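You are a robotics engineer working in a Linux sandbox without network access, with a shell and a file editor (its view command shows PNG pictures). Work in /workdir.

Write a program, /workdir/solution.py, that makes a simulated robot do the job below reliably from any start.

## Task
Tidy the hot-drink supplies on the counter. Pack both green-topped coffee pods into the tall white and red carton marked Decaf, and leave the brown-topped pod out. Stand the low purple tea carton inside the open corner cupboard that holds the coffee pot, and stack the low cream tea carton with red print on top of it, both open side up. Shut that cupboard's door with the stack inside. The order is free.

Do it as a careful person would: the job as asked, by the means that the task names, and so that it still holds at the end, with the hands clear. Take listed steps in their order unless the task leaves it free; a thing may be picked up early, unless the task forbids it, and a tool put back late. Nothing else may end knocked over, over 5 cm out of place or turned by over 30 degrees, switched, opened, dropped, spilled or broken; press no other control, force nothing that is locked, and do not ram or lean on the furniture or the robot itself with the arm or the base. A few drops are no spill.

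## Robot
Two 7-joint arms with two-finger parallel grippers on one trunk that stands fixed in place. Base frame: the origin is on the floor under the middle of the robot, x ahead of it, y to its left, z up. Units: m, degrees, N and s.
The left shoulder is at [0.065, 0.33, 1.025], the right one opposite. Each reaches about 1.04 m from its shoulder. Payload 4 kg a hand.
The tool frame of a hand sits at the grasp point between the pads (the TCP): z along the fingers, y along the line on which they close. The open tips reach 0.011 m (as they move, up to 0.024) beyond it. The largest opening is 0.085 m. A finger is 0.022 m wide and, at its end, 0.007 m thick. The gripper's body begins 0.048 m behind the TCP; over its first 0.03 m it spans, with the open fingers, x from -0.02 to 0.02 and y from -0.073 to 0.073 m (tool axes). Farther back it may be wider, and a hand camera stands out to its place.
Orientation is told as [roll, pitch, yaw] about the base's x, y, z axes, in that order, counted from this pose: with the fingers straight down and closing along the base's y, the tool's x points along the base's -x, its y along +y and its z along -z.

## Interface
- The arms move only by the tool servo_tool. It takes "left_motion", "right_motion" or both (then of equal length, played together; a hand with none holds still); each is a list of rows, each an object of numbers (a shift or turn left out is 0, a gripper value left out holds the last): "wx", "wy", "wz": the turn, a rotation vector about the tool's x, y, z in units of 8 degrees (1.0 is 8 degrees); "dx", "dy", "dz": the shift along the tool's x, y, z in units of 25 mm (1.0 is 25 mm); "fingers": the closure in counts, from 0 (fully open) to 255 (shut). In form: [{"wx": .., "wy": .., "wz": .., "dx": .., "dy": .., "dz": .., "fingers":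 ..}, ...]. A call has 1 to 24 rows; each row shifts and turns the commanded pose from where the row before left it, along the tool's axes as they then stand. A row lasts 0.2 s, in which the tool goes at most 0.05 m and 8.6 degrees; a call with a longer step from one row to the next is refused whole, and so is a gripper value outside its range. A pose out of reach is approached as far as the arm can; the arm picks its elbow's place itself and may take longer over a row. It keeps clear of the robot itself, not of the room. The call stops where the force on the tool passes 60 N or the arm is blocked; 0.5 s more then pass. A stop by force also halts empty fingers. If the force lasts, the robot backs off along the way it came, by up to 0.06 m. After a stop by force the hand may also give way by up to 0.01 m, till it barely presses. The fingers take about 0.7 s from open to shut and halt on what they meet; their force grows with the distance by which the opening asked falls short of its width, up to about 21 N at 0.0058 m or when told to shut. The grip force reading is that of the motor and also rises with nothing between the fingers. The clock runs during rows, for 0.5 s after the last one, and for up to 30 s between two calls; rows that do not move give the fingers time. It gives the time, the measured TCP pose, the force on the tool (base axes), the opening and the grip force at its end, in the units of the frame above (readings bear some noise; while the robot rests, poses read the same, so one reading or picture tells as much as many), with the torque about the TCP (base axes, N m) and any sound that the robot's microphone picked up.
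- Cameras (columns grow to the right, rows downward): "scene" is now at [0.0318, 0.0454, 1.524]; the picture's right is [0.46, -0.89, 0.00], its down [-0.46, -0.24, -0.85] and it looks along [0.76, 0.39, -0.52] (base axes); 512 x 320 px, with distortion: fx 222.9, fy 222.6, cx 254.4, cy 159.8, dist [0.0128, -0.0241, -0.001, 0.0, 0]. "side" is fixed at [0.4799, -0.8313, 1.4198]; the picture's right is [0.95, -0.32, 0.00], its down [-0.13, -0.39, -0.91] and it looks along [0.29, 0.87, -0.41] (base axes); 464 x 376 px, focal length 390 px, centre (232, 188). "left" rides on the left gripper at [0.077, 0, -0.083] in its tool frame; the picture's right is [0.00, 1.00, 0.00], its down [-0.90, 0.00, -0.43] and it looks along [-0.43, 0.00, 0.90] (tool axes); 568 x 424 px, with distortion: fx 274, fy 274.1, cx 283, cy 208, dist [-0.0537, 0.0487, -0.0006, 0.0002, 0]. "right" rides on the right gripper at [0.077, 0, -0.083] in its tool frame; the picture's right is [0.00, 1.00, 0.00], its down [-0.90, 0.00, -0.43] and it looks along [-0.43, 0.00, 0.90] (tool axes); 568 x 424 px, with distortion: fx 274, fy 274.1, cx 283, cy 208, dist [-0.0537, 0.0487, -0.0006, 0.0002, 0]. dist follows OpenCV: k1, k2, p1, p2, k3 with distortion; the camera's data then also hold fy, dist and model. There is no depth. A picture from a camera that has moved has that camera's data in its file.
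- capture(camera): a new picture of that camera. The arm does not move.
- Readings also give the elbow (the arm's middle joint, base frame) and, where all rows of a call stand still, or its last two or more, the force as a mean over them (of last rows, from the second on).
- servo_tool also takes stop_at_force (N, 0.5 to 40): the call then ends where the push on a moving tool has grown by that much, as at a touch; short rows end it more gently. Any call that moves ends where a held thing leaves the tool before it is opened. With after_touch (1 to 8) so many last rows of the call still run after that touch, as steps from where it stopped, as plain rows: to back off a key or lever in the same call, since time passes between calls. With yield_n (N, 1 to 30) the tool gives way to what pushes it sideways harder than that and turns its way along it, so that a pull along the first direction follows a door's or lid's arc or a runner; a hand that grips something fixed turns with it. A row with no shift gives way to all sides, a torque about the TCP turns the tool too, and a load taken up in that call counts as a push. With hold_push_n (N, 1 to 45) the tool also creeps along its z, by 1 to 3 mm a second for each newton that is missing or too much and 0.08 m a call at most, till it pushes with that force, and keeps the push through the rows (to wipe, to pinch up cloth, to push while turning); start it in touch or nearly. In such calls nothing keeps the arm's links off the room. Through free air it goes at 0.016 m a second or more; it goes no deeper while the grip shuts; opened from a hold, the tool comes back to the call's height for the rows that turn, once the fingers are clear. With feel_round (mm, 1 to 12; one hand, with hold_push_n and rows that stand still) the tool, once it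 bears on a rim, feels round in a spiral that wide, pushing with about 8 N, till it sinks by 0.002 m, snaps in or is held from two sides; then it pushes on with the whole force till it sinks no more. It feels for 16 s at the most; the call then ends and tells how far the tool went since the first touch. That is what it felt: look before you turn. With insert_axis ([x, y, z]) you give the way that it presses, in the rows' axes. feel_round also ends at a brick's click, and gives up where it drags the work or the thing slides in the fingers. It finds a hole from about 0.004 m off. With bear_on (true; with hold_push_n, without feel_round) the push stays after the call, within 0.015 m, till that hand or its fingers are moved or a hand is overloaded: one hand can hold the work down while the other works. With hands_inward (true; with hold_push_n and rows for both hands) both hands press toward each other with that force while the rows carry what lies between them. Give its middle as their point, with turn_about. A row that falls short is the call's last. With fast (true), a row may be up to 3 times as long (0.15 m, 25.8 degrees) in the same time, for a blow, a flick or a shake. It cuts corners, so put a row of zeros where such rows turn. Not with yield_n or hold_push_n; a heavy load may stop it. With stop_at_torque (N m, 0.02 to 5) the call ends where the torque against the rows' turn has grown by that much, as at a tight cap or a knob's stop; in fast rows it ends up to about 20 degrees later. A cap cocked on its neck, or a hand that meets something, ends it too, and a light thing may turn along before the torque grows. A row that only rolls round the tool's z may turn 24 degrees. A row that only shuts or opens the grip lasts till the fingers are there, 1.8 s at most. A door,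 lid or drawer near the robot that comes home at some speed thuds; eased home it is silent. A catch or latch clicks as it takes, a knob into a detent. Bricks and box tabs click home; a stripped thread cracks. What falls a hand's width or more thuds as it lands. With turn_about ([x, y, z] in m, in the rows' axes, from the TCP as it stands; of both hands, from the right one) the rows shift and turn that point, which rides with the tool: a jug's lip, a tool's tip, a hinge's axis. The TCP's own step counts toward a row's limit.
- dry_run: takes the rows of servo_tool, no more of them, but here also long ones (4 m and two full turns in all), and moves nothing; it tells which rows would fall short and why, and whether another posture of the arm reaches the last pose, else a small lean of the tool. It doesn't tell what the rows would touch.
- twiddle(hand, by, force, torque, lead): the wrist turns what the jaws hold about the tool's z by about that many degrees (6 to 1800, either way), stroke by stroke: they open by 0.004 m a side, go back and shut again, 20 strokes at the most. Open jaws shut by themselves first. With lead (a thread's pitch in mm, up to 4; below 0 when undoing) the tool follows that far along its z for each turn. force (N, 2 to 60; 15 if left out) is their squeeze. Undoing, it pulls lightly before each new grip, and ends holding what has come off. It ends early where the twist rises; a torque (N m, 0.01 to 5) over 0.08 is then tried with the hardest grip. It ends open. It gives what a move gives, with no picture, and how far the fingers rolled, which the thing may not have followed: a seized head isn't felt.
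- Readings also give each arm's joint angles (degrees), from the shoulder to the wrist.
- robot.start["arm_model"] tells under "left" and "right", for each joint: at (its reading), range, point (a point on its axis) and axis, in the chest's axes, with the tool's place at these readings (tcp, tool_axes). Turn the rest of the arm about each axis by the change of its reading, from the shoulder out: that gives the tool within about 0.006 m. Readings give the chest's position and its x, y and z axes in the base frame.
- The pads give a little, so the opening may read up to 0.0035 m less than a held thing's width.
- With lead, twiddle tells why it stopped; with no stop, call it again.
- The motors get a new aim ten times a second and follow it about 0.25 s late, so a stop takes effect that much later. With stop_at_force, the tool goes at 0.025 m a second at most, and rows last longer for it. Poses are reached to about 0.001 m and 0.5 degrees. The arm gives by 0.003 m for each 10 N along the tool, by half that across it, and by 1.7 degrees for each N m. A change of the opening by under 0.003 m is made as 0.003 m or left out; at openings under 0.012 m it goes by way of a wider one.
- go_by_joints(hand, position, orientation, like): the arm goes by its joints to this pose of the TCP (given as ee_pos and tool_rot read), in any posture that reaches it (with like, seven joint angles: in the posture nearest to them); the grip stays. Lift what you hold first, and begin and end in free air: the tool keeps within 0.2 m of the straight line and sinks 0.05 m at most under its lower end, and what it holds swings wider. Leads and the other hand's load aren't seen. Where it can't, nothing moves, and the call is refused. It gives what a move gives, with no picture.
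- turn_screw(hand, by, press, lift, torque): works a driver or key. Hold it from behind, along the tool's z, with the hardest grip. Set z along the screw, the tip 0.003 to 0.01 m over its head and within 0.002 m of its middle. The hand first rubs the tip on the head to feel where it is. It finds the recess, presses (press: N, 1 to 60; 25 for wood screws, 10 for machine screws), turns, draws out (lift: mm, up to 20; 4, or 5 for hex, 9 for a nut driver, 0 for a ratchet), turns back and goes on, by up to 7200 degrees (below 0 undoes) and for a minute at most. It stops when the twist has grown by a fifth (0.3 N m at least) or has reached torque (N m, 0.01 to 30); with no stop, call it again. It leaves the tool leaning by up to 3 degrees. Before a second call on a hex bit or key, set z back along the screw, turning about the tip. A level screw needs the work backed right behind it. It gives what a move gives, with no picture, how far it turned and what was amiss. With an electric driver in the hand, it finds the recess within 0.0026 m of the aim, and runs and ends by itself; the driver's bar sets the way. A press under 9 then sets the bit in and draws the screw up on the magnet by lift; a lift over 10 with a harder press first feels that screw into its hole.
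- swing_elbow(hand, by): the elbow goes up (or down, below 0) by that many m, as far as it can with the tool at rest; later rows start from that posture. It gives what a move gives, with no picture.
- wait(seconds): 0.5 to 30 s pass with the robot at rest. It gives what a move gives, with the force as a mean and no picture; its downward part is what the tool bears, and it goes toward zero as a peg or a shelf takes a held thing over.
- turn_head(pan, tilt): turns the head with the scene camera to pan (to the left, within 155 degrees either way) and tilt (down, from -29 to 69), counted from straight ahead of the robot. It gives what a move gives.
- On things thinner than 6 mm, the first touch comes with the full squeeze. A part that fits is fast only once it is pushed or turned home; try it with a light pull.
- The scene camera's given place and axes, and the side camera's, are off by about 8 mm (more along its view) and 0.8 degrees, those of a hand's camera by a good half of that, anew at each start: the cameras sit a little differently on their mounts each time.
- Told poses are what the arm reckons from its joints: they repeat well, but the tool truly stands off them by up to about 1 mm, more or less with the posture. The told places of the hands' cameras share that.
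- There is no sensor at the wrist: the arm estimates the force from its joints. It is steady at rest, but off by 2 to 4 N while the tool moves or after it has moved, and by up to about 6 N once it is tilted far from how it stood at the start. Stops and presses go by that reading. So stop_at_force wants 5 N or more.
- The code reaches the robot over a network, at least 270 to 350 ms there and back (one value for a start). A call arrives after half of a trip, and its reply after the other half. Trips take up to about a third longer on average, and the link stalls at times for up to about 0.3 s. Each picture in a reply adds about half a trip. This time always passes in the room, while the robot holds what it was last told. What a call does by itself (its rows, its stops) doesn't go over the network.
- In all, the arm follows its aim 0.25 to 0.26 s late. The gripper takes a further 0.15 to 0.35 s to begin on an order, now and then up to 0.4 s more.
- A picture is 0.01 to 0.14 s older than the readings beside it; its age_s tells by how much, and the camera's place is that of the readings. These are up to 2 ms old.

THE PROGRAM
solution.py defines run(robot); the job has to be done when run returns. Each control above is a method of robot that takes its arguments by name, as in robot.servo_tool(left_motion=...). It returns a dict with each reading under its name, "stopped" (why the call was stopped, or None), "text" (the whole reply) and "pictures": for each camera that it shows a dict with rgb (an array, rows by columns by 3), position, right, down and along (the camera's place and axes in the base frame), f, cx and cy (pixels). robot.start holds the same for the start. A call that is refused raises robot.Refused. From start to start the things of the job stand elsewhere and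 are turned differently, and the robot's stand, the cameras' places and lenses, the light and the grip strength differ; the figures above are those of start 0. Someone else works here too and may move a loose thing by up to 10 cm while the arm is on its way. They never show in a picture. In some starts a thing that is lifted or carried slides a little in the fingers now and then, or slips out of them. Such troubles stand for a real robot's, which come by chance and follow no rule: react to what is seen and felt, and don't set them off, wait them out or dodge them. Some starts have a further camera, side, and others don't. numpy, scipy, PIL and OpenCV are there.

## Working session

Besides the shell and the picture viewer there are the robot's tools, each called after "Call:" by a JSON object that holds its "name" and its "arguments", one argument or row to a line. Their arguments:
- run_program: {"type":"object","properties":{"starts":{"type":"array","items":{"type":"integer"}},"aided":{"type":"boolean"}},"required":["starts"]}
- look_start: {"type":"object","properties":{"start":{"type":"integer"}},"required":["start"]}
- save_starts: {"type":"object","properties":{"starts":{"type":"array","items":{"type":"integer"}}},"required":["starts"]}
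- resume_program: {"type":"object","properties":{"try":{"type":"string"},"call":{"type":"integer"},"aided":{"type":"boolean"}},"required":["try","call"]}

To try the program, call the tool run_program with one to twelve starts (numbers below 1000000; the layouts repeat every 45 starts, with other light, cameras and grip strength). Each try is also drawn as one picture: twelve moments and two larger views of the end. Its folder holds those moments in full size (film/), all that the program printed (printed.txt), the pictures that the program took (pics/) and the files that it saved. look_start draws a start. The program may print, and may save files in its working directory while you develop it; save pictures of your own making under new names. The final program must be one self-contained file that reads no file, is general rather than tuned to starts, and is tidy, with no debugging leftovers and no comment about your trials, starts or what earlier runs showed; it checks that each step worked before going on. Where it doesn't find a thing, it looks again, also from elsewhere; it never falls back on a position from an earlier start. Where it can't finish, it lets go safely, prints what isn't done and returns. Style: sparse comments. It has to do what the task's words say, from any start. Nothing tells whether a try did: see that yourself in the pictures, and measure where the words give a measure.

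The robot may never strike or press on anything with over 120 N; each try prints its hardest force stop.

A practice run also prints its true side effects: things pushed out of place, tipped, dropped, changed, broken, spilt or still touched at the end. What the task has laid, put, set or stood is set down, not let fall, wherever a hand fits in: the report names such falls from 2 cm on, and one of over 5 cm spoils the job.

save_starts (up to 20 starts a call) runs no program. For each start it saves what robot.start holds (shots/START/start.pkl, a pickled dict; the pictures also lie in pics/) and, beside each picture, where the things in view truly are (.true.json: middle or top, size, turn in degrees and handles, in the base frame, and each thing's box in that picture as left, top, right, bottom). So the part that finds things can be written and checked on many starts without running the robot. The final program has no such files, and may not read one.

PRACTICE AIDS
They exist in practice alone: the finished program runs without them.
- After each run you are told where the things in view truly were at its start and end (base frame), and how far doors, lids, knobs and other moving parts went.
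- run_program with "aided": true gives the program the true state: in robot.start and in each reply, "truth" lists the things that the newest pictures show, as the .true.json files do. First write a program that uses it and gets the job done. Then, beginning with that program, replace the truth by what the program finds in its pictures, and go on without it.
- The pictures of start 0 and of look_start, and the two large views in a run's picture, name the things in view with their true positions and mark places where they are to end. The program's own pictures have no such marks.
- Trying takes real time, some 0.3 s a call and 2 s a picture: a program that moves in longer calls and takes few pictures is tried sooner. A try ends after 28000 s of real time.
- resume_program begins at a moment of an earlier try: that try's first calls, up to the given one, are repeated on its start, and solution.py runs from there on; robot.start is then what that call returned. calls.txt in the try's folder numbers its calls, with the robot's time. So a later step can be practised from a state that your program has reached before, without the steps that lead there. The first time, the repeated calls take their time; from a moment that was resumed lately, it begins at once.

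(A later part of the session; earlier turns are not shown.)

```bash
cd /workdir; ls; wc -l src/*.py dev_run.py; cat mk.sh; cat dev_run.py
```

```text
base0.py
cam0.py
dev0.py
dev_run.py
dev_truth.py
ex1.py
ex2.py
ex3.py
ex4.py
fe2.py
fe3.py
fe4.py
feas.py
kin.py
lg.py
mk.sh
mont.py
off.py
off6.npy
pics
runs
shots
solution.py
src
start0
t1.py
t10.py
t11.py
t12.py
t13.py
t14.py
t15.py
t16.py
t17.py
t18.py
t19.py
t2.py
t20.py
t21.py
t22.py
t23.py
t3.py
t4.py
t5.py
t6.py
t7.py
t8.py
t9.py
tr.py
v
  216 src/a_geom.py
  217 src/b_arm.py
  141 src/c1_view.py
  238 src/c2_fit.py
  110 src/c3_finder.py
   66 src/d1_body.py
  103 src/d2_scene.py
  293 src/e_plan.py
   75 src/f_goals.py
  414 src/g_job.py
   63 dev_run.py
 1936 total
cat src/*.py $1 dev_run.py > solution.py


import pickle, time, traceback
np.set_printoptions(precision=3,suppress=True,linewidth=200)
LOG=[];T0=time.time();TRUE=[[]];NOW=[0]
KIND={'decaf coffee pod':'green','dark roast coffee pod':'brown','coffee pod box':'decaf','tea box':'tea'}
def tlist(r):
    T=r.get('truth') or []
    return T['things'] if isinstance(T,dict) else T
def say(*a): print('[%d t%.0f r%.0f]'%(len(LOG),NOW[0],time.time()-T0),*a,flush=True)
def err(th,T=None):
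    c=[t for t in (T or TRUE[0]) if KIND.get(t['name'])==('tea' if th.kind in('purple','cream') else th.kind)]
    if not c: return '?'
    t=min(c,key=lambda t:np.linalg.norm(th.pose.p-t['centre']))
    return 'e%s'%np.int32(np.round((th.pose.p-t['centre'])*1000))+('' if th.is_pod else '%.0f'%wrap(np.degrees(th.pose.yaw)-t['yaw'],90))+(' tilt%d'%t['tilt'] if t['tilt']>2 else '')
def hook(cls,name,after):
    f=getattr(cls,name)
    def g(s,*a,**k):
        r=f(s,*a,**k);after(s,r,*a,**k);return r
    setattr(cls,name,g)
def _call(s,r,control,**a):
    LOG.append((control,dict(r)|{'args':a}));NOW[0]=r.get('t') or NOW[0]
    if control=='capture': TRUE[0]=tlist(r)
    if r.get('heard'): say('   heard',r['heard'])
hook(Body,'call',_call)
def _room(s,r,*a):
    g=[t for t in tlist(s.body.robot.start) if t['name']=='appliance garage']
    if g:
        yaw=np.radians(g[0]['yaw']+90);c=np.array(g[0]['top'])-0.19*heading(yaw);d=Pose.flat(c[0],c[1],yaw).inv()*s.room.cupboard
        say('room e',(d.p[:2]*1000).round(),'%.1f'%np.degrees(d.yaw))
hook(Scene,'settle_room',_room)
def _stock(s,r,views,n):
    T=[t for c,r in LOG[-70:] if c=='capture' for t in tlist(r)]
    say('stock',len(views),'views;','; '.join('%s %s %s'%(t.kind,s.room.worktop.inv()(t.pose.p).round(2),err(t,T) if T else '') for t in s.things))
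hook(Scene,'take_stock',_stock)
LAST=[0]
def _refit(s,r,th,views,others,trust=0):
    if trust:
        LAST[0]=r[1]
        if r[1]<-0.3*SURE: say('   low merit',th.kind,'%.1f'%r[1],err(th))
hook(Finder,'refit',_refit)
def _fu(s,r,views,th,refine=True):
    if refine or r: say('   follow',th.kind,'m%.1f'%LAST[0],err(th),'MOVED' if r else '')
hook(Scene,'follow_up',_fu)
def _rh(s,r,*a): LAST[0]=r[1]
hook(Finder,'refit_held',_rh)
hook(Handler,'check_hold',lambda s,r,**k:say('   hold','m%.1f'%LAST[0],err(s.held.thing),'F%.0f'%s.body.grip_force(s.held.hand)))
hook(Handler,'squeeze',lambda s,r,h,g:say('   squeeze m%.1f'%LAST[0],s.body.opening(h),s.body.grip_force(h)))
hook(Handler,'descend',lambda s,r,*a:say('   descend',r and round(r*1000)))
def _nm(s,r,todo):
    if r: say('move',r[0].name,type(r[1]).__name__,r[2][0],round(np.degrees(np.arcsin(-r[2][1].aim.tool.R[2,2]))),r[2][1].aim.jaws,'%.2f'%r[2][1].cost)
    elif todo: say('no move',[t.name for t,_ in todo])
hook(Job,'next_move',_nm)
hook(Planner,'door_stroke',lambda s,r:say('door',r[0],np.round([r[1].aim.end,r[1].aim.pitch,r[1].aim.roll,*r[1].aim.slants],2)))
hook(Job,'push_door',lambda s,r:say('door at %.1f'%np.degrees(s.scene.room.door_angle)))
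def _tr(s,r,h,way,space,path,bj):
    if not r: say('   travel missed',h,LOG[-1][0],LOG[-1][1].get('stopped'))
hook(Mover,'travel',_tr)
_run=run
def run(robot):
    try: _run(robot)
    finally:
        say('end');pickle.dump(robot.start,open('start.pkl','wb'));pickle.dump(LOG,open('log.pkl','wb'))
```

```bash
cd /workdir; cat src/g_job.py
```

```text
class Mover:
    """Takes the arms from place to place, and their cameras to where they can see."""

    def __init__(self, body, scene, planner):
        self.body, self.scene, self.planner = body, scene, planner

    def travel(self, hand, way, space, path, by_joints):
        """Leads the hand along the path if the arm can trail after it, else goes joint by joint."""
        body, trace = self.body, space.arm.trace(path, 0.022, 0.09)
        end, least, strain = space.track(path[:1], [trace])
        wanted, stopped = min(0.02, space.room(path).min() - 0.004), None
        if not by_joints and least[0] > wanted and strain[0] < 1 and self.planner.works_from(hand, way, end[0]):
            stopped = body.follow(hand, trace)
        else:
            for q in space.corners(path):
                stopped = body.swing(hand, q)
                if stopped or abs(body.posture(hand) - q).max() > 0.25:
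                    break
        if stopped and "nothing moved" not in stopped:
            raise Failed(f"the {hand} arm was {stopped}")
        return self.planner.works_from(hand, way, body.posture(hand))

    def glide(self, hand, goal, step=0.015):
        stopped = self.body.glide(hand, goal, step)
        if stopped:
            raise Failed(f"the {hand} hand was {stopped}")

    def touch(self, hand, goal, force, step=0.005):
        """Goes toward the goal until something is in the way; tells how far short of it that was."""
        if self.body.glide(hand, goal, step, stop_at_force=force) is None:
            return None
        return self.body.pose(hand).gap(goal)[0]

    def reach(self, hand, ways):
        """Takes the empty hand to the start of the first way that it can get to."""
        space, tries = self.planner.space(hand, self.body.opening(hand), actual=True), 0
        for way, margin in itertools.product(ways[:4], (0.03, 0.02, 0.012)):
            path = space.route(self.body.posture(hand), way.first, margin)
            if path is not None:
                if self.travel(hand, way, space, path, tries % 2):
                    return way
                tries += 1
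        raise Failed(f"there is no free way for the {hand} arm")

    def rise(self, hand):
        """Takes the hand up and back from whatever lies round it."""
        tool, q = self.body.pose(hand), self.body.posture(hand)[None]
        space = self.planner.space(hand, self.body.opening(hand), actual=True)
        space.loose = []
        for up, back in ((0.1, 0.03), (0.065, 0.08), (0.035, 0.12)):
            legs = [tool.shifted(up * UP), tool.shifted(up * UP - back * ahead_of(tool))]
            if space.track(q, [legs])[1][0] > min(0.005, space.room(q)[0] - 0.003):
                for leg in legs:
                    self.body.glide(hand, leg)
                return

    def park(self, hand):
        planner = self.planner
        if planner.parkings[hand] and abs(self.body.posture(hand) - planner.rests[hand]).max() > 0.05:
            self.reach(hand, planner.parkings[hand])
            planner.rests[hand] = self.body.posture(hand)

    def view(self, target, facing, pitch, distance=0.4):
        """A picture of the target, taken as nearly from the given direction as an arm can."""
        options = [(ways[0].cost, hand, ways) for hand in HANDS
                   for ways in [self.planner.viewpoints(hand, target, facing, distance, np.radians(pitch))] if ways]
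        for _, hand, ways in sorted(options, key=lambda option: option[0]):
            try:
                self.park(other_hand(hand))
                self.reach(hand, ways)
            except Failed as failure:
                print(failure)
                continue
            self.body.set_jaws(hand, FULL_OPENING)
            return [self.scene.look(hand)]
        return []

    def survey(self, stations):
        worktop = self.scene.room.worktop
        return [view for x, y, z, swerve, pitch in stations
                for view in self.view(worktop((x, y, COUNTER_Z + z)), worktop.yaw + np.radians(swerve), pitch)]

    def view_cupboard(self):
        cupboard = self.scene.room.cupboard
        return [view for swerve, x in ((25, 0.03), (-5, 0.0))
                for view in self.view(cupboard((x, -0.04, 0.99)), cupboard.yaw + np.radians(swerve), 15)]


class Handler(Mover):
    """Picks things up and sets them down."""
    held = None

    def squeeze(self, hand, grip):
        """Shuts the jaws in small steps, so that they hold firmly without crushing."""
        body = self.body
        if grip.widths[1] < 0.012:
            return body.set_jaws(hand, 0)
        for opening in np.arange(min(body.asked[hand] - 0.0034, grip.widths[1]), grip.widths[0] - 0.008, -0.0034):
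            body.set_jaws(hand, opening)
            if body.grip_force(hand) > 10.5:
                return

    def holds(self, hand, grip):
        return self.body.grip_force(hand) > 2.5 and grip.widths[0] < self.body.opening(hand) < grip.widths[1]

    def pick(self, hand, thing, way):
        """Takes hold of the thing and lifts it; gives up without a touch if things are not where they were."""
        body, scene, grip = self.body, self.scene, way.aim
        planned, seat = thing.pose, grip.tool.inv() * thing.pose
        body.set_jaws(hand, grip.jaws)
        self.reach(hand, [way])
        views = [scene.look(hand)]
        if scene.follow_up(views, thing) | scene.watch(views, thing) or planned.gap(thing.pose)[1] > 0.15:
            return False
        _, above, tool, lifted = pick_poses(thing.pose * seat.inv())
        self.glide(hand, above)
        try:
            if self.touch(hand, tool, 10) is not None:
                raise Failed(f"the fingers met something on their way to the {thing.name}")
            seen, merit = scene.finder.refit_held(thing, [scene.look(hand)], tool)
            if merit < -0.3 * SURE:
                raise Failed(f"the {thing.name} is not between the fingers")
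            self.squeeze(hand, grip)
            if not self.holds(hand, grip):
                raise Failed(f"the jaws did not close properly on the {thing.name}")
        except Failed:
            body.set_jaws(hand, grip.jaws)
            self.rise(hand)
            raise
        self.held = Hold(hand, thing, grip, seat, tool.inv() * seen.pose, seen.pose.inv() * thing.pose)
        self.glide(hand, lifted, 0.01)
        return True

    def check_hold(self, may_tilt=False):
        """Updates where the held thing sits between the fingers; gives the picture with it blanked out."""
        held, body = self.held, self.body
        hand, thing = held.hand, held.thing
        tool = body.pose(hand)
        thing.pose = tool * held.seat
        if not self.holds(hand, held.grip):
            raise Failed(f"the {thing.name} has slipped out of the fingers")
        if body.grip_force(hand) < 8:
            self.squeeze(hand, held.grip)
        view = self.scene.look(hand)
        seen, merit = self.scene.finder.refit_held(Thing(thing.kind, tool * held.seen), [view], tool,
                                                   (0,) if thing.is_pod else (0, 0.2, -0.2, 0.4, -0.4))
        pose = seen.pose * held.bias
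        tilt = np.cross(pose.R[:, 2], thing.pose.R[:, 2])
        if not (thing.is_pod or may_tilt) and (np.linalg.norm(tilt) > 0.15 or merit < -0.3 * SURE):
            raise Failed(f"the {thing.name} has tilted in the fingers")
        if merit > 0.6 * SURE:
            level = turn(tilt)
            thing.pose = Pose(pose.p, thing.pose.R) if thing.is_pod else Pose(tool.p + level @ (pose.p - tool.p), level @ pose.R)
            held.seat, held.seen = tool.inv() * thing.pose, tool.inv() * seen.pose
        view.hide(seen.pose(SHAPES[thing.kind].points))
        return [view]

    def bring(self, goal):
        """Carries the held thing to the goal's stand-off."""
        body, hand, thing, tries = self.body, self.held.hand, self.held.thing, 0
        for way in self.planner.places(hand, thing, body.pose(hand), goal, body.posture(hand))[:5]:
            thing.pose = body.pose(hand) * self.held.seat
            space, path = self.planner.carry(hand, thing, body.pose(hand), body.posture(hand), way.first)
            if path is not None:
                if self.travel(hand, way, space, path, tries % 2):
                    return way
                tries += 1
        raise Failed(f"there is no way to carry the {thing.name}")

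    def glance(self):
        """Turns the hand aside for a picture past the carton that it holds."""
        hand, thing = self.held.hand, self.held.thing
        tool = self.body.pose(hand)
        space = self.planner.space(hand, FULL_OPENING, [thing], thing.balls(tool))
        for angle in np.radians((-28, 28, -18, 18)):
            aside = spun(tool, tool.p, angle)
            if space.track(self.body.posture(hand)[None], [[aside]])[1][0] > 0.01:
                self.glide(hand, aside)
                views = self.check_hold()
                self.glide(hand, tool)
                return views
        return []

    def descend(self, hand, tool, beyond):
        """Lowers the hand until something bears it; tells how far above the tool's pose, or None if nothing did."""
        for force in (5, 8):
            short = self.touch(hand, tool.shifted(-beyond * UP), force, 0.004)
            if short is None or short < beyond + 0.006:
                break
        return None if short is None else short - beyond

    def place(self, goal):
        held, body, scene = self.held, self.body, self.scene
        hand, thing = held.hand, held.thing
        scene.watch(self.check_hold(), thing)
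        for _ in range(4):
            way, before = self.bring(goal), goal.frame
            views = self.check_hold() + (self.glance() if goal.hidden else [])
            moved = scene.watch(views, thing, goal.support)
            if goal.support:
                scene.follow_up(views, goal.support)
            spot = goal.frame * before.inv() * way.aim
            stand_off, above, tool, clear = goal.poses(spot * held.seat.inv())
            shift, twist = way.poses[2].gap(tool)
            if not moved and shift < 0.015 and twist < 0.15:
                break
        else:
            raise Failed(f"the {thing.name} could not be lined up")
        self.glide(hand, above, 0.012)
        try:
            views = self.check_hold(may_tilt=True)
            if goal.support and not goal.hidden and scene.follow_up(views, goal.support, False):
                raise Failed(f"the {goal.support.name} has been moved")
            stand_off, above, tool, clear = goal.poses(spot * held.seat.inv())
            self.glide(hand, above)
            short = self.descend(hand, tool, 0.012 if goal.rests else 0)
            if short is None and goal.rests and self.holds(hand, held.grip):
                raise Failed(f"nothing bears the {thing.name}")
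            if short is not None and short > 0.008:
                raise Failed(f"the {thing.name} met something before it was down")
        except Failed:
            for pose in (above.shifted(0.012 * UP), stand_off):
                body.glide(hand, pose, 0.012)
            raise
        thing.pose = tool * held.seat
        body.set_jaws(hand, held.grip.jaws if goal.rests else goal.jaws)
        self.held = None
        self.glide(hand, clear)
        self.glide(hand, Pose(np.r_[stand_off.p[:2], clear.p[2]], clear.R))

    def let_go(self):
        """Sets down whatever is still held, on free worktop, and takes the hand away."""
        if self.held is None:
            return
        held, body, planner = self.held, self.body, self.planner
        hand, thing = held.hand, held.thing
        thing.pose = body.pose(hand) * held.seat
        if self.holds(hand, held.grip) and not planner.free_below(thing):
            try:
                self.bring(OnWorktop(self.scene, planner.refuges(thing)))
            except Failed as failure:
                print(failure)
        thing.pose = body.pose(hand) * held.seat
        if self.holds(hand, held.grip):
            self.descend(hand, body.pose(hand).shifted((COUNTER_Z + thing.size[2] / 2 - thing.pose.p[2]) * UP), 0.012)
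        self.held = None
        body.set_jaws(hand, held.grip.jaws)
        self.rise(hand)
        self.scene.lose(thing)


class Job(Handler):
    def __init__(self, robot):
        body = Body(robot)
        scene = Scene(body)
        super().__init__(body, scene, Planner(body, scene))
        self.packed, self.shut = 0, False

    def get_bearings(self):
        """Finds the furniture and calibrates the cameras; gives the pictures of the worktop and the cupboard."""
        body, scene = self.body, self.scene
        views = scene.views({camera: picture for camera, picture in body.robot.start["pictures"].items() if camera != "side"})
        for angle in (0.5, -1.0, None):
            if scene.locate_room(views):
                break
            if angle is None:
                raise Failed("the cupboard could not be found")
            for hand in HANDS:
                self.glide(hand, spun(body.pose(hand), body.pose(hand).p, angle))
                views.append(scene.look(hand))
        self.planner.choose_rests()
        around = self.survey(STATIONS)
        scene.settle_room(views + around)
        inside = self.view_cupboard()
        scene.settle_room(inside)
        return around + inside

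    def missing(self):
        scene = self.scene
        return ([kind + " carton" for kind in ("purple", "cream", "decaf") if not scene.find(kind)]
                + ["green pod"] * (2 - self.packed - len(scene.all("green"))))

    def take_stock(self, views):
        self.scene.take_stock(views, 2 - self.packed)
        if self.missing() or not self.scene.find("brown"):
            self.scene.take_stock(views + self.survey(MORE_STATIONS), 2 - self.packed)
        self.packed = min(self.packed, 2 - len(self.scene.all("green")))

    def stack_stands(self):
        purple, cream = self.scene.find("purple"), self.scene.find("cream")
        return purple and cream and self.scene.on_shelf(purple) and self.scene.on_shelf(cream) and self.scene.stacked(cream, purple)

    def left_to_do(self):
        """The things that are not yet where they belong, each with its goal if that is ready."""
        scene = self.scene
        todo = [(pod, IntoDecaf(scene)) for pod in scene.all("green") if scene.find("decaf")]
        purple, cream = scene.find("purple"), scene.find("cream")
        if purple and not scene.on_shelf(purple):
            if cream and cream.pose.p[2] > purple.top[2]:
                return todo + [(cream, None)]
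            return todo + [(purple, OnShelf(scene, self.planner.stack_headings()))] + ([(cream, None)] if cream else [])
        return todo + ([(cream, OnPurple(scene))] if purple and cream and not self.stack_stands() else [])

    def next_move(self, todo):
        """A move straight to a goal, or else to a place from which the goal can be reached."""
        planner = self.planner
        for thing, goal in todo:
            plan = goal and planner.transfer(thing, planner.firm_grips, goal)
            if plan:
                return thing, goal, plan
        for thing, goal in todo:
            stations = planner.stations(thing, goal or OnShelf(self.scene, [0]))
            plan = stations and planner.transfer(thing, planner.any_grips, OnWorktop(self.scene, stations))
            if plan:
                return thing, OnWorktop(self.scene, stations), plan
        return None

    def move(self, thing, goal, plan):
        scene, (hand, way) = self.scene, plan
        self.park(other_hand(hand))
        if not self.pick(hand, thing, way):
            return
        self.place(goal)
        views = [scene.look(hand)]
        if goal.rests:
            scene.follow_up(views, thing)
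            return
        scene.things.remove(thing)
        self.packed += 1
        stray = scene.stray_pod(views)
        if stray:
            scene.things.append(stray)
            self.packed -= 1
        scene.follow_up(views, goal.support)

    def tidy(self):
        self.take_stock(self.get_bearings())
        checked, dead_ends = True, 0
        for _ in range(36):
            todo = self.left_to_do()
            if checked and not todo:
                break
            move = self.next_move(todo)
            if move:
                checked = False
                try:
                    self.move(*move)
                    continue
                except Failed as failure:
                    print(failure)
                    self.let_go()
            elif todo:
                dead_ends += 1
                if dead_ends > 3:
                    break
            self.take_stock(self.survey(STATIONS) + self.view_cupboard())
            checked = True
        if self.stack_stands():
            self.shut_door()

    def push_door(self):
        body, room = self.body, self.scene.room
        hand, way = self.planner.door_stroke()
        stroke = way.aim
        self.park(other_hand(hand))
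        body.set_jaws(hand, 0)
        self.reach(hand, [way])
        self.glide(hand, stroke.pose(room, stroke.start, 0.012), 0.008)
        body.sounds = ""
        angles = np.arange(stroke.start, max(stroke.end, np.radians(7)), -np.radians(1.5))
        stopped = body.follow(hand, [stroke.pose(room, angle) for angle in angles])
        for force in (12, 24, 42) if stroke.end == 0 and not stopped else ():
            if "click" not in body.sounds:
                self.touch(hand, stroke.pose(room, 0, -0.025), force, 0.003)
        room.door_angle = min(np.linspace(0, stroke.start, 100), key=lambda angle: stroke.pose(room, angle).gap(body.pose(hand))[0])
        body.glide(hand, stroke.pose(room, room.door_angle, 0.06))

    def shut_door(self):
        for _ in range(6):
            try:
                self.push_door()
            except Failed as failure:
                print(failure)
            cupboard = self.scene.room.cupboard
            self.view(cupboard((0, -0.04, 0.99)), cupboard.yaw + 0.3, 15)
            self.shut = self.scene.room.door_angle < 0.04
            if self.shut:
                return

    def finish(self):
        """Clears the hands and says what is not done."""
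        try:
            self.let_go()
            for hand in self.planner.rests:
                self.park(hand)
        except (Failed, self.body.robot.Refused) as failure:
            print(failure)
        undone = [f"the {name} was not found" for name in self.missing()]
        undone += ["a green pod is not in the Decaf carton"] * (2 - self.packed)
        undone += [] if self.stack_stands() else ["the tea cartons are not stacked in the cupboard"]
        undone += [] if self.shut else ["the cupboard's door is not shut"]
        print("Not done: " + "; ".join(undone) if undone else "Done.")


def run(robot):
    job = Job(robot)
    try:
        job.tidy()
    except (Failed, robot.Refused) as failure:
        print(failure)
    finally:
        job.finish()
```

```bash
cd /workdir; cat src/a_geom.py src/b_arm.py
```

```text
"""Packs the decaf pods, stacks the tea cartons in the corner cupboard and shuts its door."""
import itertools
from dataclasses import dataclass
from functools import cached_property

import cv2
import numpy as np
from scipy import ndimage
from scipy.optimize import least_squares
from scipy.spatial.transform import Rotation

HANDS = ("left", "right")
UP = np.array([0.0, 0.0, 1.0])
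FINGERS_DOWN = np.diag([-1.0, 1.0, -1.0])
FULL_OPENING = 0.085
LIFT = 0.045
CAMERA_AT = np.array([0.077, 0.0, -0.083])
SIGHT = np.array([-0.28, 0.0, 0.96])

COUNTER_Z = 0.89
SHELF_Z = 0.91
TEA_SIZE = np.array([0.14, 0.066, 0.078])
DECAF_SIZE = np.array([0.078, 0.078, 0.15])
POD_SIZE = np.array([0.049, 0.049, 0.04])
LID_RADIUS = 0.0232
GRANITE_TINT = np.array([1.1, 1.0, 0.78])
SURE = 1.3

# The cupboard's frame: origin under the middle of its sill, x into it, y to the left.
OPENING_Y = (-0.175, 0.17)
OPENING_TOP = 1.29
HINGE = (-0.016, 0.188)
DOOR_WIDTH = 0.376
DOOR_FACES = (-0.003, 0.017)
DOOR_Z = (0.897, 1.304)
DOOR_OPEN = np.radians(95)
STACK_SPOT = (0.105, -0.055)
# The worktop's frame: origin at the right end of the diagonal edge, x toward the tiled wall.
WORKTOP = (-0.37, -0.146, -np.pi / 4)
WORKTOP_OUTLINE = np.array([(0, -0.733), (0, 0), (-0.28, 0.28), (-0.95, 0.28), (-0.95, 0.87), (0.02, 0.87),
                            (0.02, 0.5), (0.315, 0.2), (0.597, 0.2), (0.597, -0.733)])
# Places to look at, in the worktop's frame: x, y, height, and the hand's swerve and pitch in degrees.
STATIONS = [(0.2, -0.12, 0, -30, 40), (0.38, -0.35, 0.06, -35, 15), (0.2, -0.5, 0, -25, 40), (0.42, -0.55, 0.08, -10, 15),
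            (0.2, -0.55, 0, 15, 40), (0.38, -0.3, 0.06, 25, 15), (0.2, -0.15, 0, 35, 40)]
MORE_STATIONS = [(0.5, -0.15, 0, -10, 25), (0.45, -0.6, 0, -45, 35), (0.5, -0.55, 0, 10, 45), (0.1, -0.35, 0, 0, 60),
                 (0.35, -0.3, 0, 0, 55), (0.3, 0.05, 0, 10, 40), (0.0, 0.3, 0, 45, 45)]


class Failed(Exception):
    """A step did not work out."""


def other_hand(hand):
    return HANDS[1 - HANDS.index(hand)]


def heading(angle):
    return np.array([np.cos(angle), np.sin(angle), 0.0])


def bearing(vector):
    return np.arctan2(vector[1], vector[0])


def wrap(angle, period=2 * np.pi):
    return (angle + period / 2) % period - period / 2


def turn(rotvec):
    return Rotation.from_rotvec(rotvec).as_matrix()


def rotvec_of(matrix):
    return Rotation.from_matrix(matrix).as_rotvec()


def aim(yaw, pitch, roll=0.0):
    """Tool axes for fingers that point along yaw and pitch below level, with the camera on top."""
    z = heading(yaw) * np.cos(pitch) - UP * np.sin(pitch)
    y = heading(yaw - np.pi / 2)
    return np.column_stack([np.cross(y, z), y, z]) @ turn(UP * roll)


class Pose:
    def __init__(self, p, R):
        self.p, self.R = np.asarray(p, float), np.asarray(R, float)

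    @staticmethod
    def flat(x, y, yaw, z=0.0):
        return Pose((x, y, z), turn(UP * yaw))

    @property
    def yaw(self):
        return bearing(self.R[:, 0])

    def __call__(self, points):
        return np.asarray(points, float) @ self.R.T + self.p

    def __mul__(self, other):
        return Pose(self(other.p), self.R @ other.R)

    def inv(self):
        return Pose(-self.p @ self.R, self.R.T)

    def shifted(self, by):
        return Pose(self.p + by, self.R)

    def gap(self, other):
        return np.linalg.norm(other.p - self.p), np.linalg.norm(rotvec_of(self.R.T @ other.R))

    def steps_to(self, other, shift, angle):
        distance, twist = self.gap(other)
        n = max(1, int(np.ceil(max(distance / shift, twist / angle))))
        w = rotvec_of(self.R.T @ other.R)
        return [Pose(self.p + (other.p - self.p) * k / n, self.R @ turn(w * k / n)) for k in range(1, n + 1)]


def block(frame, xs, ys, zs, rounding=0.0):
    """An upright obstacle as a row: centre, yaw, half sizes, radius of its upright edges."""
    low, high = np.transpose([xs, ys, zs])
    return np.r_[frame((low + high) / 2), frame.yaw, (high - low) / 2 - [rounding, rounding, 0], rounding]


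def post(centre, radius, half_height):
    return np.r_[centre, 0, 0, 0, half_height, radius]


def clearance(blocks, centres, radii):
    """The least gap between each set of balls (..., n, 3) and the blocks."""
    x, y, z = np.moveaxis(np.asarray(centres, np.float32), -1, 0)
    least = np.full(x.shape, 9, np.float32)
    for cx, cy, cz, yaw, hx, hy, hz, rounding in np.asarray(blocks, np.float32):
        c, s = np.cos(yaw), np.sin(yaw)
        u = abs((x - cx) * c + (y - cy) * s) - hx
        v = abs((y - cy) * c - (x - cx) * s) - hy
        flat = np.hypot(np.maximum(u, 0), np.maximum(v, 0)) + np.minimum(np.maximum(u, v), 0) - rounding
        w = abs(z - cz) - hz
        np.minimum(least, np.hypot(np.maximum(flat, 0), np.maximum(w, 0)) + np.minimum(np.maximum(flat, w), 0), out=least)
    return (least - radii).min(-1)


class Room:
    """The fitted furniture, placed by where the cupboard is seen to be."""

    def __init__(self, cupboard, door_angle=DOOR_OPEN):
        self.cupboard = cupboard
        self.worktop = cupboard * Pose.flat(*WORKTOP)
        self.door_angle = door_angle

    def door(self, angle=None):
        """The door's frame: x from the hinge to the free edge, y toward its inner face."""
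        return self.cupboard * Pose.flat(*HINGE, -np.pi / 2 - (self.door_angle if angle is None else angle))

    def door_blocks(self, angle=None):
        door = self.door(angle)
        return [block(door, (0, DOOR_WIDTH), DOOR_FACES, DOOR_Z),
                block(door, (0.322, 0.358), (-0.04, 0), (0.98, 1.02))]

    def blocks(self):
        c, w = self.cupboard, self.worktop
        return [block(c, (0, 0.45), (-0.2, 0.2), (0.8, SHELF_Z)),
                block(c, (0, 0.45), (OPENING_Y[1], 0.3), (0.8, 1.35)),
                block(c, (0, 0.45), (-0.225, OPENING_Y[0]), (0.8, 1.35)),
                block(c, (0.19, 0.45), (-0.02, 0.2), (0.8, 1.12)),
                block(c, (-0.022, 0.45), (-0.225, 0.3), (OPENING_TOP, 2.2)),
                block(c, (-0.06, 0), (-0.24, -0.14), (1.33, 1.37)),
                block(w, (0.315, 0.7), (0.195, 0.23), (0.8, 1.35)),
                block(w, (0.595, 0.9), (-2, 0.6), (0.5, 2.2)),
                block(w, (0.29, 0.7), (-0.36, 0.2), (1.295, 2.2)),
                block(w, (0.03, 0.7), (-1.5, -0.76), (0.5, 0.93)),
                block(w, (0.1, 0.7), (-1.5, -0.75), (1.59, 2.2)),
                block(w, (-0.7, -0.1), (0.32, 0.9), (1.31, 1.72)),
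                block(w, (-0.265, -0.225), (0.27, 0.33), (1.36, 1.66)),
                block(w, (-1.0, 0.03), (0.465, 0.9), (1.295, 2.2))]

    def inset(self, points):
        """How far each point lies within the worktop's outline."""
        outline = np.float32(WORKTOP_OUTLINE)
        local = self.worktop.inv()(points).reshape(-1, 3)
        return np.array([cv2.pointPolygonTest(outline, (float(x), float(y)), True) for x, y, _ in local])


class Thing:
    """A loose thing; its pose lies at its middle, with z toward its lid or open side."""

    def __init__(self, kind, pose):
        self.kind, self.pose = kind, pose
        self.is_pod = kind in ("green", "brown")
        self.name = kind + (" pod" if self.is_pod else " carton")
        self.size = POD_SIZE if self.is_pod else DECAF_SIZE if kind == "decaf" else TEA_SIZE

    @property
    def upright(self):
        return self.pose.R[2, 2] > 0.9

    @property
    def top(self):
        return self.pose(UP * self.size[2] / 2)

    def block(self):
        if self.is_pod:
            return post(self.pose.p, *((0.0245, 0.02) if self.upright else (0.031, 0.026)))
        level = np.argmin(abs(self.pose.R[2]))
        frame = Pose.flat(*self.pose.p[:2], bearing(self.pose.R[:, level]), self.pose.p[2])
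        half = abs(frame.R.T @ self.pose.R) @ self.size / 2
        return block(frame, *np.c_[-half, half])

    def balls(self, tool):
        """Its shape as balls in the frame of the tool that holds it."""
        if self.is_pod:
            local = np.array([(0, 0, 0.003, 0.025)])
        else:
            reach = self.size / 2 - 0.012
            local = np.array([(*(reach * (x, y, z)), 0.014) for x in np.linspace(-1, 1, 5) for y in (-1, 1) for z in (-1, 1)]
                             + [(x, 0, 0, 0.033) for x in (-0.037, 0, 0.037)])
        return np.c_[(tool.inv() * self.pose)(local[:, :3]), local[:, 3]]


def hand_balls(opening):
    """The wrist, gripper and hand camera as balls (x, y, z, radius) in the tool's frame."""
    tip = 0.011 + 0.013 * np.sqrt(max(0.0, 1 - opening / FULL_OPENING))
    balls = [(0, 0, z, 0.041) for z in (-0.26, -0.22, -0.18, -0.14, -0.11)]
    balls += [(0.082, 0, -0.096, 0.033), (-0.043, 0, -0.118, 0.024), (0, 0, -0.074, 0.026)]
    for side in (-1, 1):
        y = side * opening / 2
        balls += [(0.06, side * 0.024, -0.157, 0.03), (0, side * 0.044, -0.076, 0.026),
                  (0, y + side * 0.012, tip - 0.06, 0.02), (0, y + side * 0.006, tip - 0.036, 0.013)]
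        balls += [(x, y + side * 0.0035, z, 0.0055) for x in (-0.007, 0.007) for z in (tip - 0.004, tip - 0.017)]
    return np.array(balls)


class Arm:
    """Kinematics of one arm; every method takes a batch of postures."""

    def __init__(self, start, hand):
        model = start["arm_model"][hand]
        chest = Pose(start["chest position"], np.transpose(start["chest axes"]))
        self.at, self.limits = np.radians(model["at"]), np.radians(model["range"]).T
        self.points = chest(model["point"])
        self.axes = model["axis"] @ chest.R.T
        self.axes /= np.linalg.norm(self.axes, axis=1, keepdims=True)
        self.skews = np.array([np.cross(np.eye(3), axis) for axis in self.axes])
        self.tool = chest * Pose(model["tcp"], Rotation.from_matrix(np.transpose(model["tool_axes"])).as_matrix())
        self.shoulder = np.r_[self.points[0, :2], self.points[1, 2]]
        self.random = np.random.default_rng(0)

    def forward(self, q):
        change = np.atleast_2d(q) - self.at
        n = len(change)
        sin, versin = np.sin(change)[..., None, None], 1 - np.cos(change)[..., None, None]
        R, t = np.tile(np.eye(3), (n, 1, 1)), np.zeros((n, 3))
        points, axes = np.empty((2, n, 7, 3))
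        for i, K in enumerate(self.skews):
            points[:, i], axes[:, i] = R @ self.points[i] + t, R @ self.axes[i]
            R = R @ (np.eye(3) + sin[:, i] * K + versin[:, i] * (K @ K))
            t = points[:, i] - R @ self.points[i]
        return R @ self.tool.p + t, R @ self.tool.R, points, axes

    def pose(self, q):
        p, R, _, _ = self.forward(q)
        return Pose(p[0], R[0])

    def converge(self, q, error, rows, iterations):
        """Damped least-norm steps on the chosen rows of the tool's shift and turn."""
        q = np.array(q, float, ndmin=2)
        weight = np.array([1, 1, 1, 0.3, 0.3, 0.3])[rows]
        for k in range(iterations + 1):
            p, R, points, axes = self.forward(q)
            e = error(p, R)[:, rows] * weight
            if k == iterations:
                return q, np.linalg.norm(e, axis=1)
            Jt = np.concatenate([np.cross(axes, p[:, None] - points), axes], 2)[..., rows] * weight
            step = (Jt @ np.linalg.solve(Jt.transpose(0, 2, 1) @ Jt + 2e-4 * np.eye(len(rows)), e[..., None]))[..., 0]
            step *= 0.45 / np.maximum(0.45, abs(step).max(1, keepdims=True))
            q = np.clip(q + step, self.limits[0] + 0.04, self.limits[1] - 0.04)

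    def solve(self, p, R, q, iterations):
        def error(at, axes):
            return np.c_[p - at, rotvec_of(R @ axes.transpose(0, 2, 1))]
        return self.converge(q, error, list(range(6)), iterations)

    def level(self, q, up, z):
        """The nearest postures that keep the tool's vector up upright, with the tool at height z."""
        def error(at, axes):
            return np.c_[(z - at[:, 2])[:, None] * UP, np.cross(axes @ up, UP)]
        return self.converge(q, error, [2, 3, 4], 6)

    def postures(self, poses, near, count):
        """Postures that reach the poses, with the index of the pose that each reaches."""
        index = np.repeat(np.arange(len(poses)), count)
        p, R = np.array([pose.p for pose in poses])[index], np.array([pose.R for pose in poses])[index]
        out = p - 0.3 * R[:, :, 2] - self.shoulder
        seeds = self.random.normal([0, 0.3, 0, 1.5, 0, 0.5, 0], [0.7, 0.4, 0.8, 0.3, 1.3, 0.8, 1.0], (len(p), 7))
        seeds[:, 0] += np.arctan2(out[:, 1], out[:, 0]) * np.sign(self.axes[0, 2])
        seeds[::count] = near
        within = np.linalg.norm(out, axis=1) < 0.76
        if not within.any():
            return seeds[:0], index[:0]
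        q, error = self.solve(p[within], R[within], np.clip(seeds[within], *self.limits), 22)
        return q[error < 3e-4], index[within][error < 3e-4]

    def link_balls(self, points):
        upper = points[:, None, 1] + np.linspace(0.3, 1, 5)[:, None] * (points[:, None, 3] - points[:, None, 1])
        fore = points[:, None, 3] + np.linspace(0.2, 1, 5)[:, None] * (points[:, None, 5] - points[:, None, 3])
        return np.concatenate([upper, fore], 1), np.array([0.06, 0.055, 0.06, 0.065, 0.072, 0.06, 0.05, 0.045, 0.05, 0.056])

    def balls(self, q, opening):
        p, R, points, _ = self.forward(q)
        centres, radii = self.link_balls(points)
        hand = hand_balls(opening)
        return np.r_[np.c_[centres[0], radii], np.c_[Pose(p[0], R[0])(hand[:, :3]), hand[:, 3]]]

    def blocks(self, q):
        """This arm as an obstacle for the other one."""
        p, R, points, _ = self.forward(q)
        centres, radii = self.link_balls(points)
        hand = Pose(p[0], R[0])([(0, 0, -0.23), (0.025, 0, -0.16), (0.035, 0, -0.09), (0, 0, -0.03)])
        return [post(c, r, r) for c, r in zip([*centres[0], *hand], [*radii, 0.05, 0.08, 0.085, 0.065])]

    def strain(self, q):
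        """Grows near joint limits and singular postures."""
        slack = np.minimum(q - self.limits[0], self.limits[1] - q)
        return ((np.maximum(0, 1 - slack / 0.3) ** 2).sum(1) + 0.6 * np.maximum(0, 1 - abs(q[:, 5]) / 0.4)
                + np.maximum(0, 1 - q[:, 3] / 0.5))

    def trace(self, path, shift, angle):
        """The tool's poses along a path of postures, in even steps."""
        p, R, _, _ = self.forward(path)
        twists = np.linalg.norm(rotvec_of(R[:-1].transpose(0, 2, 1) @ R[1:]), axis=1)
        gone = np.r_[0, np.maximum(np.linalg.norm(np.diff(p, axis=0), axis=1) / shift, twists / angle).cumsum()]
        marks = np.linspace(0, gone[-1], int(gone[-1]) + 2)[1:]
        return [Pose(*pose) for pose in zip(*self.forward(np.transpose([np.interp(marks, gone, joint) for joint in path.T]))[:2])]


class Space:
    """The room that one arm has: obstacles, the hand's shape and what it holds."""

    def __init__(self, arm, furniture, loose, opening, load=()):
        self.arm, self.furniture, self.loose = arm, furniture, loose
        self.hand = hand_balls(opening)
        self.tool = np.array([*self.hand, *load])

    def room(self, q):
        """The least gap of each posture, less what the furniture and the arm's links want besides."""
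        p, R, points, _ = self.arm.forward(q)
        links, link_radii = self.arm.link_balls(points)
        tool = p[:, None] + self.tool[:, :3] @ R.transpose(0, 2, 1)
        centres, radii = np.concatenate([links, tool], 1), np.r_[link_radii + 0.008, self.tool[:, 3]]
        own = len(link_radii) + len(self.hand)
        trunk = [post(self.arm.shoulder - 0.14 * UP, 0.06, 0.2), post((-0.02, 0, 1.2), 0.11, 0.45)]
        folded = np.linalg.norm(tool[:, 2:8, None] - links[:, None, :4], axis=-1).min((1, 2)) - 0.11
        return np.min([clearance(self.furniture, centres, radii) - 0.008, clearance(self.loose, centres, radii),
                       (centres[:, :own, 2] - radii[:own]).min(1) - COUNTER_Z + 0.004, folded,
                       clearance(trunk[:1], centres[:, 7:], radii[7:]), clearance(trunk[1:], centres, radii)], 0)

    def track(self, q, legs):
        """Follows straight legs (a list of poses for each posture); gives the ends, least room and strain."""
        least, strain = self.room(q), self.arm.strain(q)
        for goals in zip(*legs):
            p0, R0, _, _ = self.arm.forward(q)
            shift = np.array([goal.p for goal in goals]) - p0
            w = rotvec_of(R0.transpose(0, 2, 1) @ np.array([goal.R for goal in goals]))
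            n = int(np.ceil(max(np.linalg.norm(shift, axis=1).max() / 0.02, np.linalg.norm(w, axis=1).max() / 0.1, 1)))
            for k in range(1, n + 1):
                q, error = self.arm.solve(p0 + shift * k / n, R0 @ turn(w * k / n), q, 3)
                least = np.minimum(least, np.where(error < 1e-3, self.room(q), -1))
                strain = np.maximum(strain, self.arm.strain(q))
        return q, least, strain

    def route(self, q0, q1, margin, up=None, over=None):
        """Postures from q0 to q1. With up, the load stays upright, and over(places, axes) tells where it may go."""
        arm = self.arm
        ends, tips = self.room([q0, q1]) - 0.003, arm.forward([q0, q1])[0]

        def legs(starts, stops):
            starts, stops = np.broadcast_arrays(np.atleast_2d(starts), np.atleast_2d(stops))
            n = int(np.clip(abs(stops - starts).max() / 0.04, 4, 70))
            paths, good = np.linspace(starts, stops, n, axis=1), np.ones((len(starts), n), bool)
            if up is not None:
                heights = np.linspace(arm.forward(starts)[0][:, 2], arm.forward(stops)[0][:, 2], n, axis=1)
                upright, error = arm.level(paths.reshape(-1, 7), up, heights.ravel())
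                paths[:, 1:-1], good = upright.reshape(paths.shape)[:, 1:-1], error.reshape(good.shape) < 0.006
                good[:, 1:] &= abs(np.diff(paths, axis=1)).max(2) < 0.3
            tcp, axes, _, _ = arm.forward(paths.reshape(-1, 7))
            wanted = np.minimum(margin, (ends + 0.15 * np.linalg.norm(tcp[:, None] - tips, axis=2)).min(1))
            free = (self.room(paths.reshape(-1, 7)) >= wanted) & (over(tcp, axes) if over else True)
            length = (abs(np.diff(paths, axis=1)).max(2) + 3 * np.linalg.norm(np.diff(tcp.reshape(-1, n, 3), axis=1), axis=2)).sum(1)
            return paths, np.where((good & free.reshape(good.shape)).all(1), length, np.inf)

        def leaves(tree):
            return np.array([length for length, _ in tree]), np.array([path[-1] for _, path in tree])

        trees, tried = ([(0.0, q0[None])], [(0.0, q1[None])]), set()
        for spread in (0, 0.25, 0.5, 0.5, 0.7, 0.7, 0.9):
            share = np.clip(arm.random.uniform(-0.2, 1.2, (120, 1)), 0, 1)
            vias = q0 + share * (q1 - q0) + arm.random.normal(0, spread, (120, 7)) * arm.random.uniform(0.3, 1, (120, 1))
            vias = np.clip(vias, arm.limits[0] + 0.3, arm.limits[1] - 0.3)
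            if up is not None:
                heights = tips[0, 2] + share[:, 0] * (tips[1, 2] - tips[0, 2]) + arm.random.uniform(0, 0.25 * spread, 120)
                vias = arm.level(vias, up, heights)[0]
            vias = vias[self.room(vias) > min(margin, ends.min())]
            for tree in trees if spread and len(vias) else ():
                gone, nodes = leaves(tree)
                parent = (0.5 * gone[:, None] + 2 * abs(nodes[:, None] - vias).max(2)).argmin(0)
                tree += [(gone[i] + length, np.vstack([tree[i][1], path]))
                         for i, path, length in zip(parent, *legs(nodes[parent], vias)) if length < np.inf]
            (out, out_nodes), (back, back_nodes) = map(leaves, trees)
            guess = out[:, None] + 3 * abs(out_nodes[:, None] - back_nodes).max(2) + back
            pairs = [pair for pair in zip(*np.unravel_index(np.argsort(guess, axis=None)[:900], guess.shape)) if pair not in tried][:80]
            if pairs:
                tried.update(pairs)
                i, j = np.transpose(pairs)
                across, length = legs(out_nodes[i], back_nodes[j])
                k = np.argmin(out[i] + length + back[j])
                if length[k] < np.inf:
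                    return np.vstack([trees[0][i[k]][1], across[k], trees[1][j[k]][1][::-1]])
        return None

    def corners(self, path):
        """Drops the postures that lie on the straight way between their neighbours."""
        kept, i = [], 0
        tcp = self.arm.forward(path)[0]
        while i < len(path) - 1:
            for j in range(len(path) - 1, i, -1):
                chord = path[j] - path[i]
                share = np.clip((path[i:j + 1] - path[i]) @ chord / (chord @ chord + 1e-12), 0, 1)
                straight = path[i] + share[:, None] * chord
                if abs(straight - path[i:j + 1]).max() < 0.05 and \
                        abs(self.arm.forward(straight)[0] - tcp[i:j + 1]).max() < 0.007:
                    break
            kept.append(path[j])
            i = j
        return kept
```

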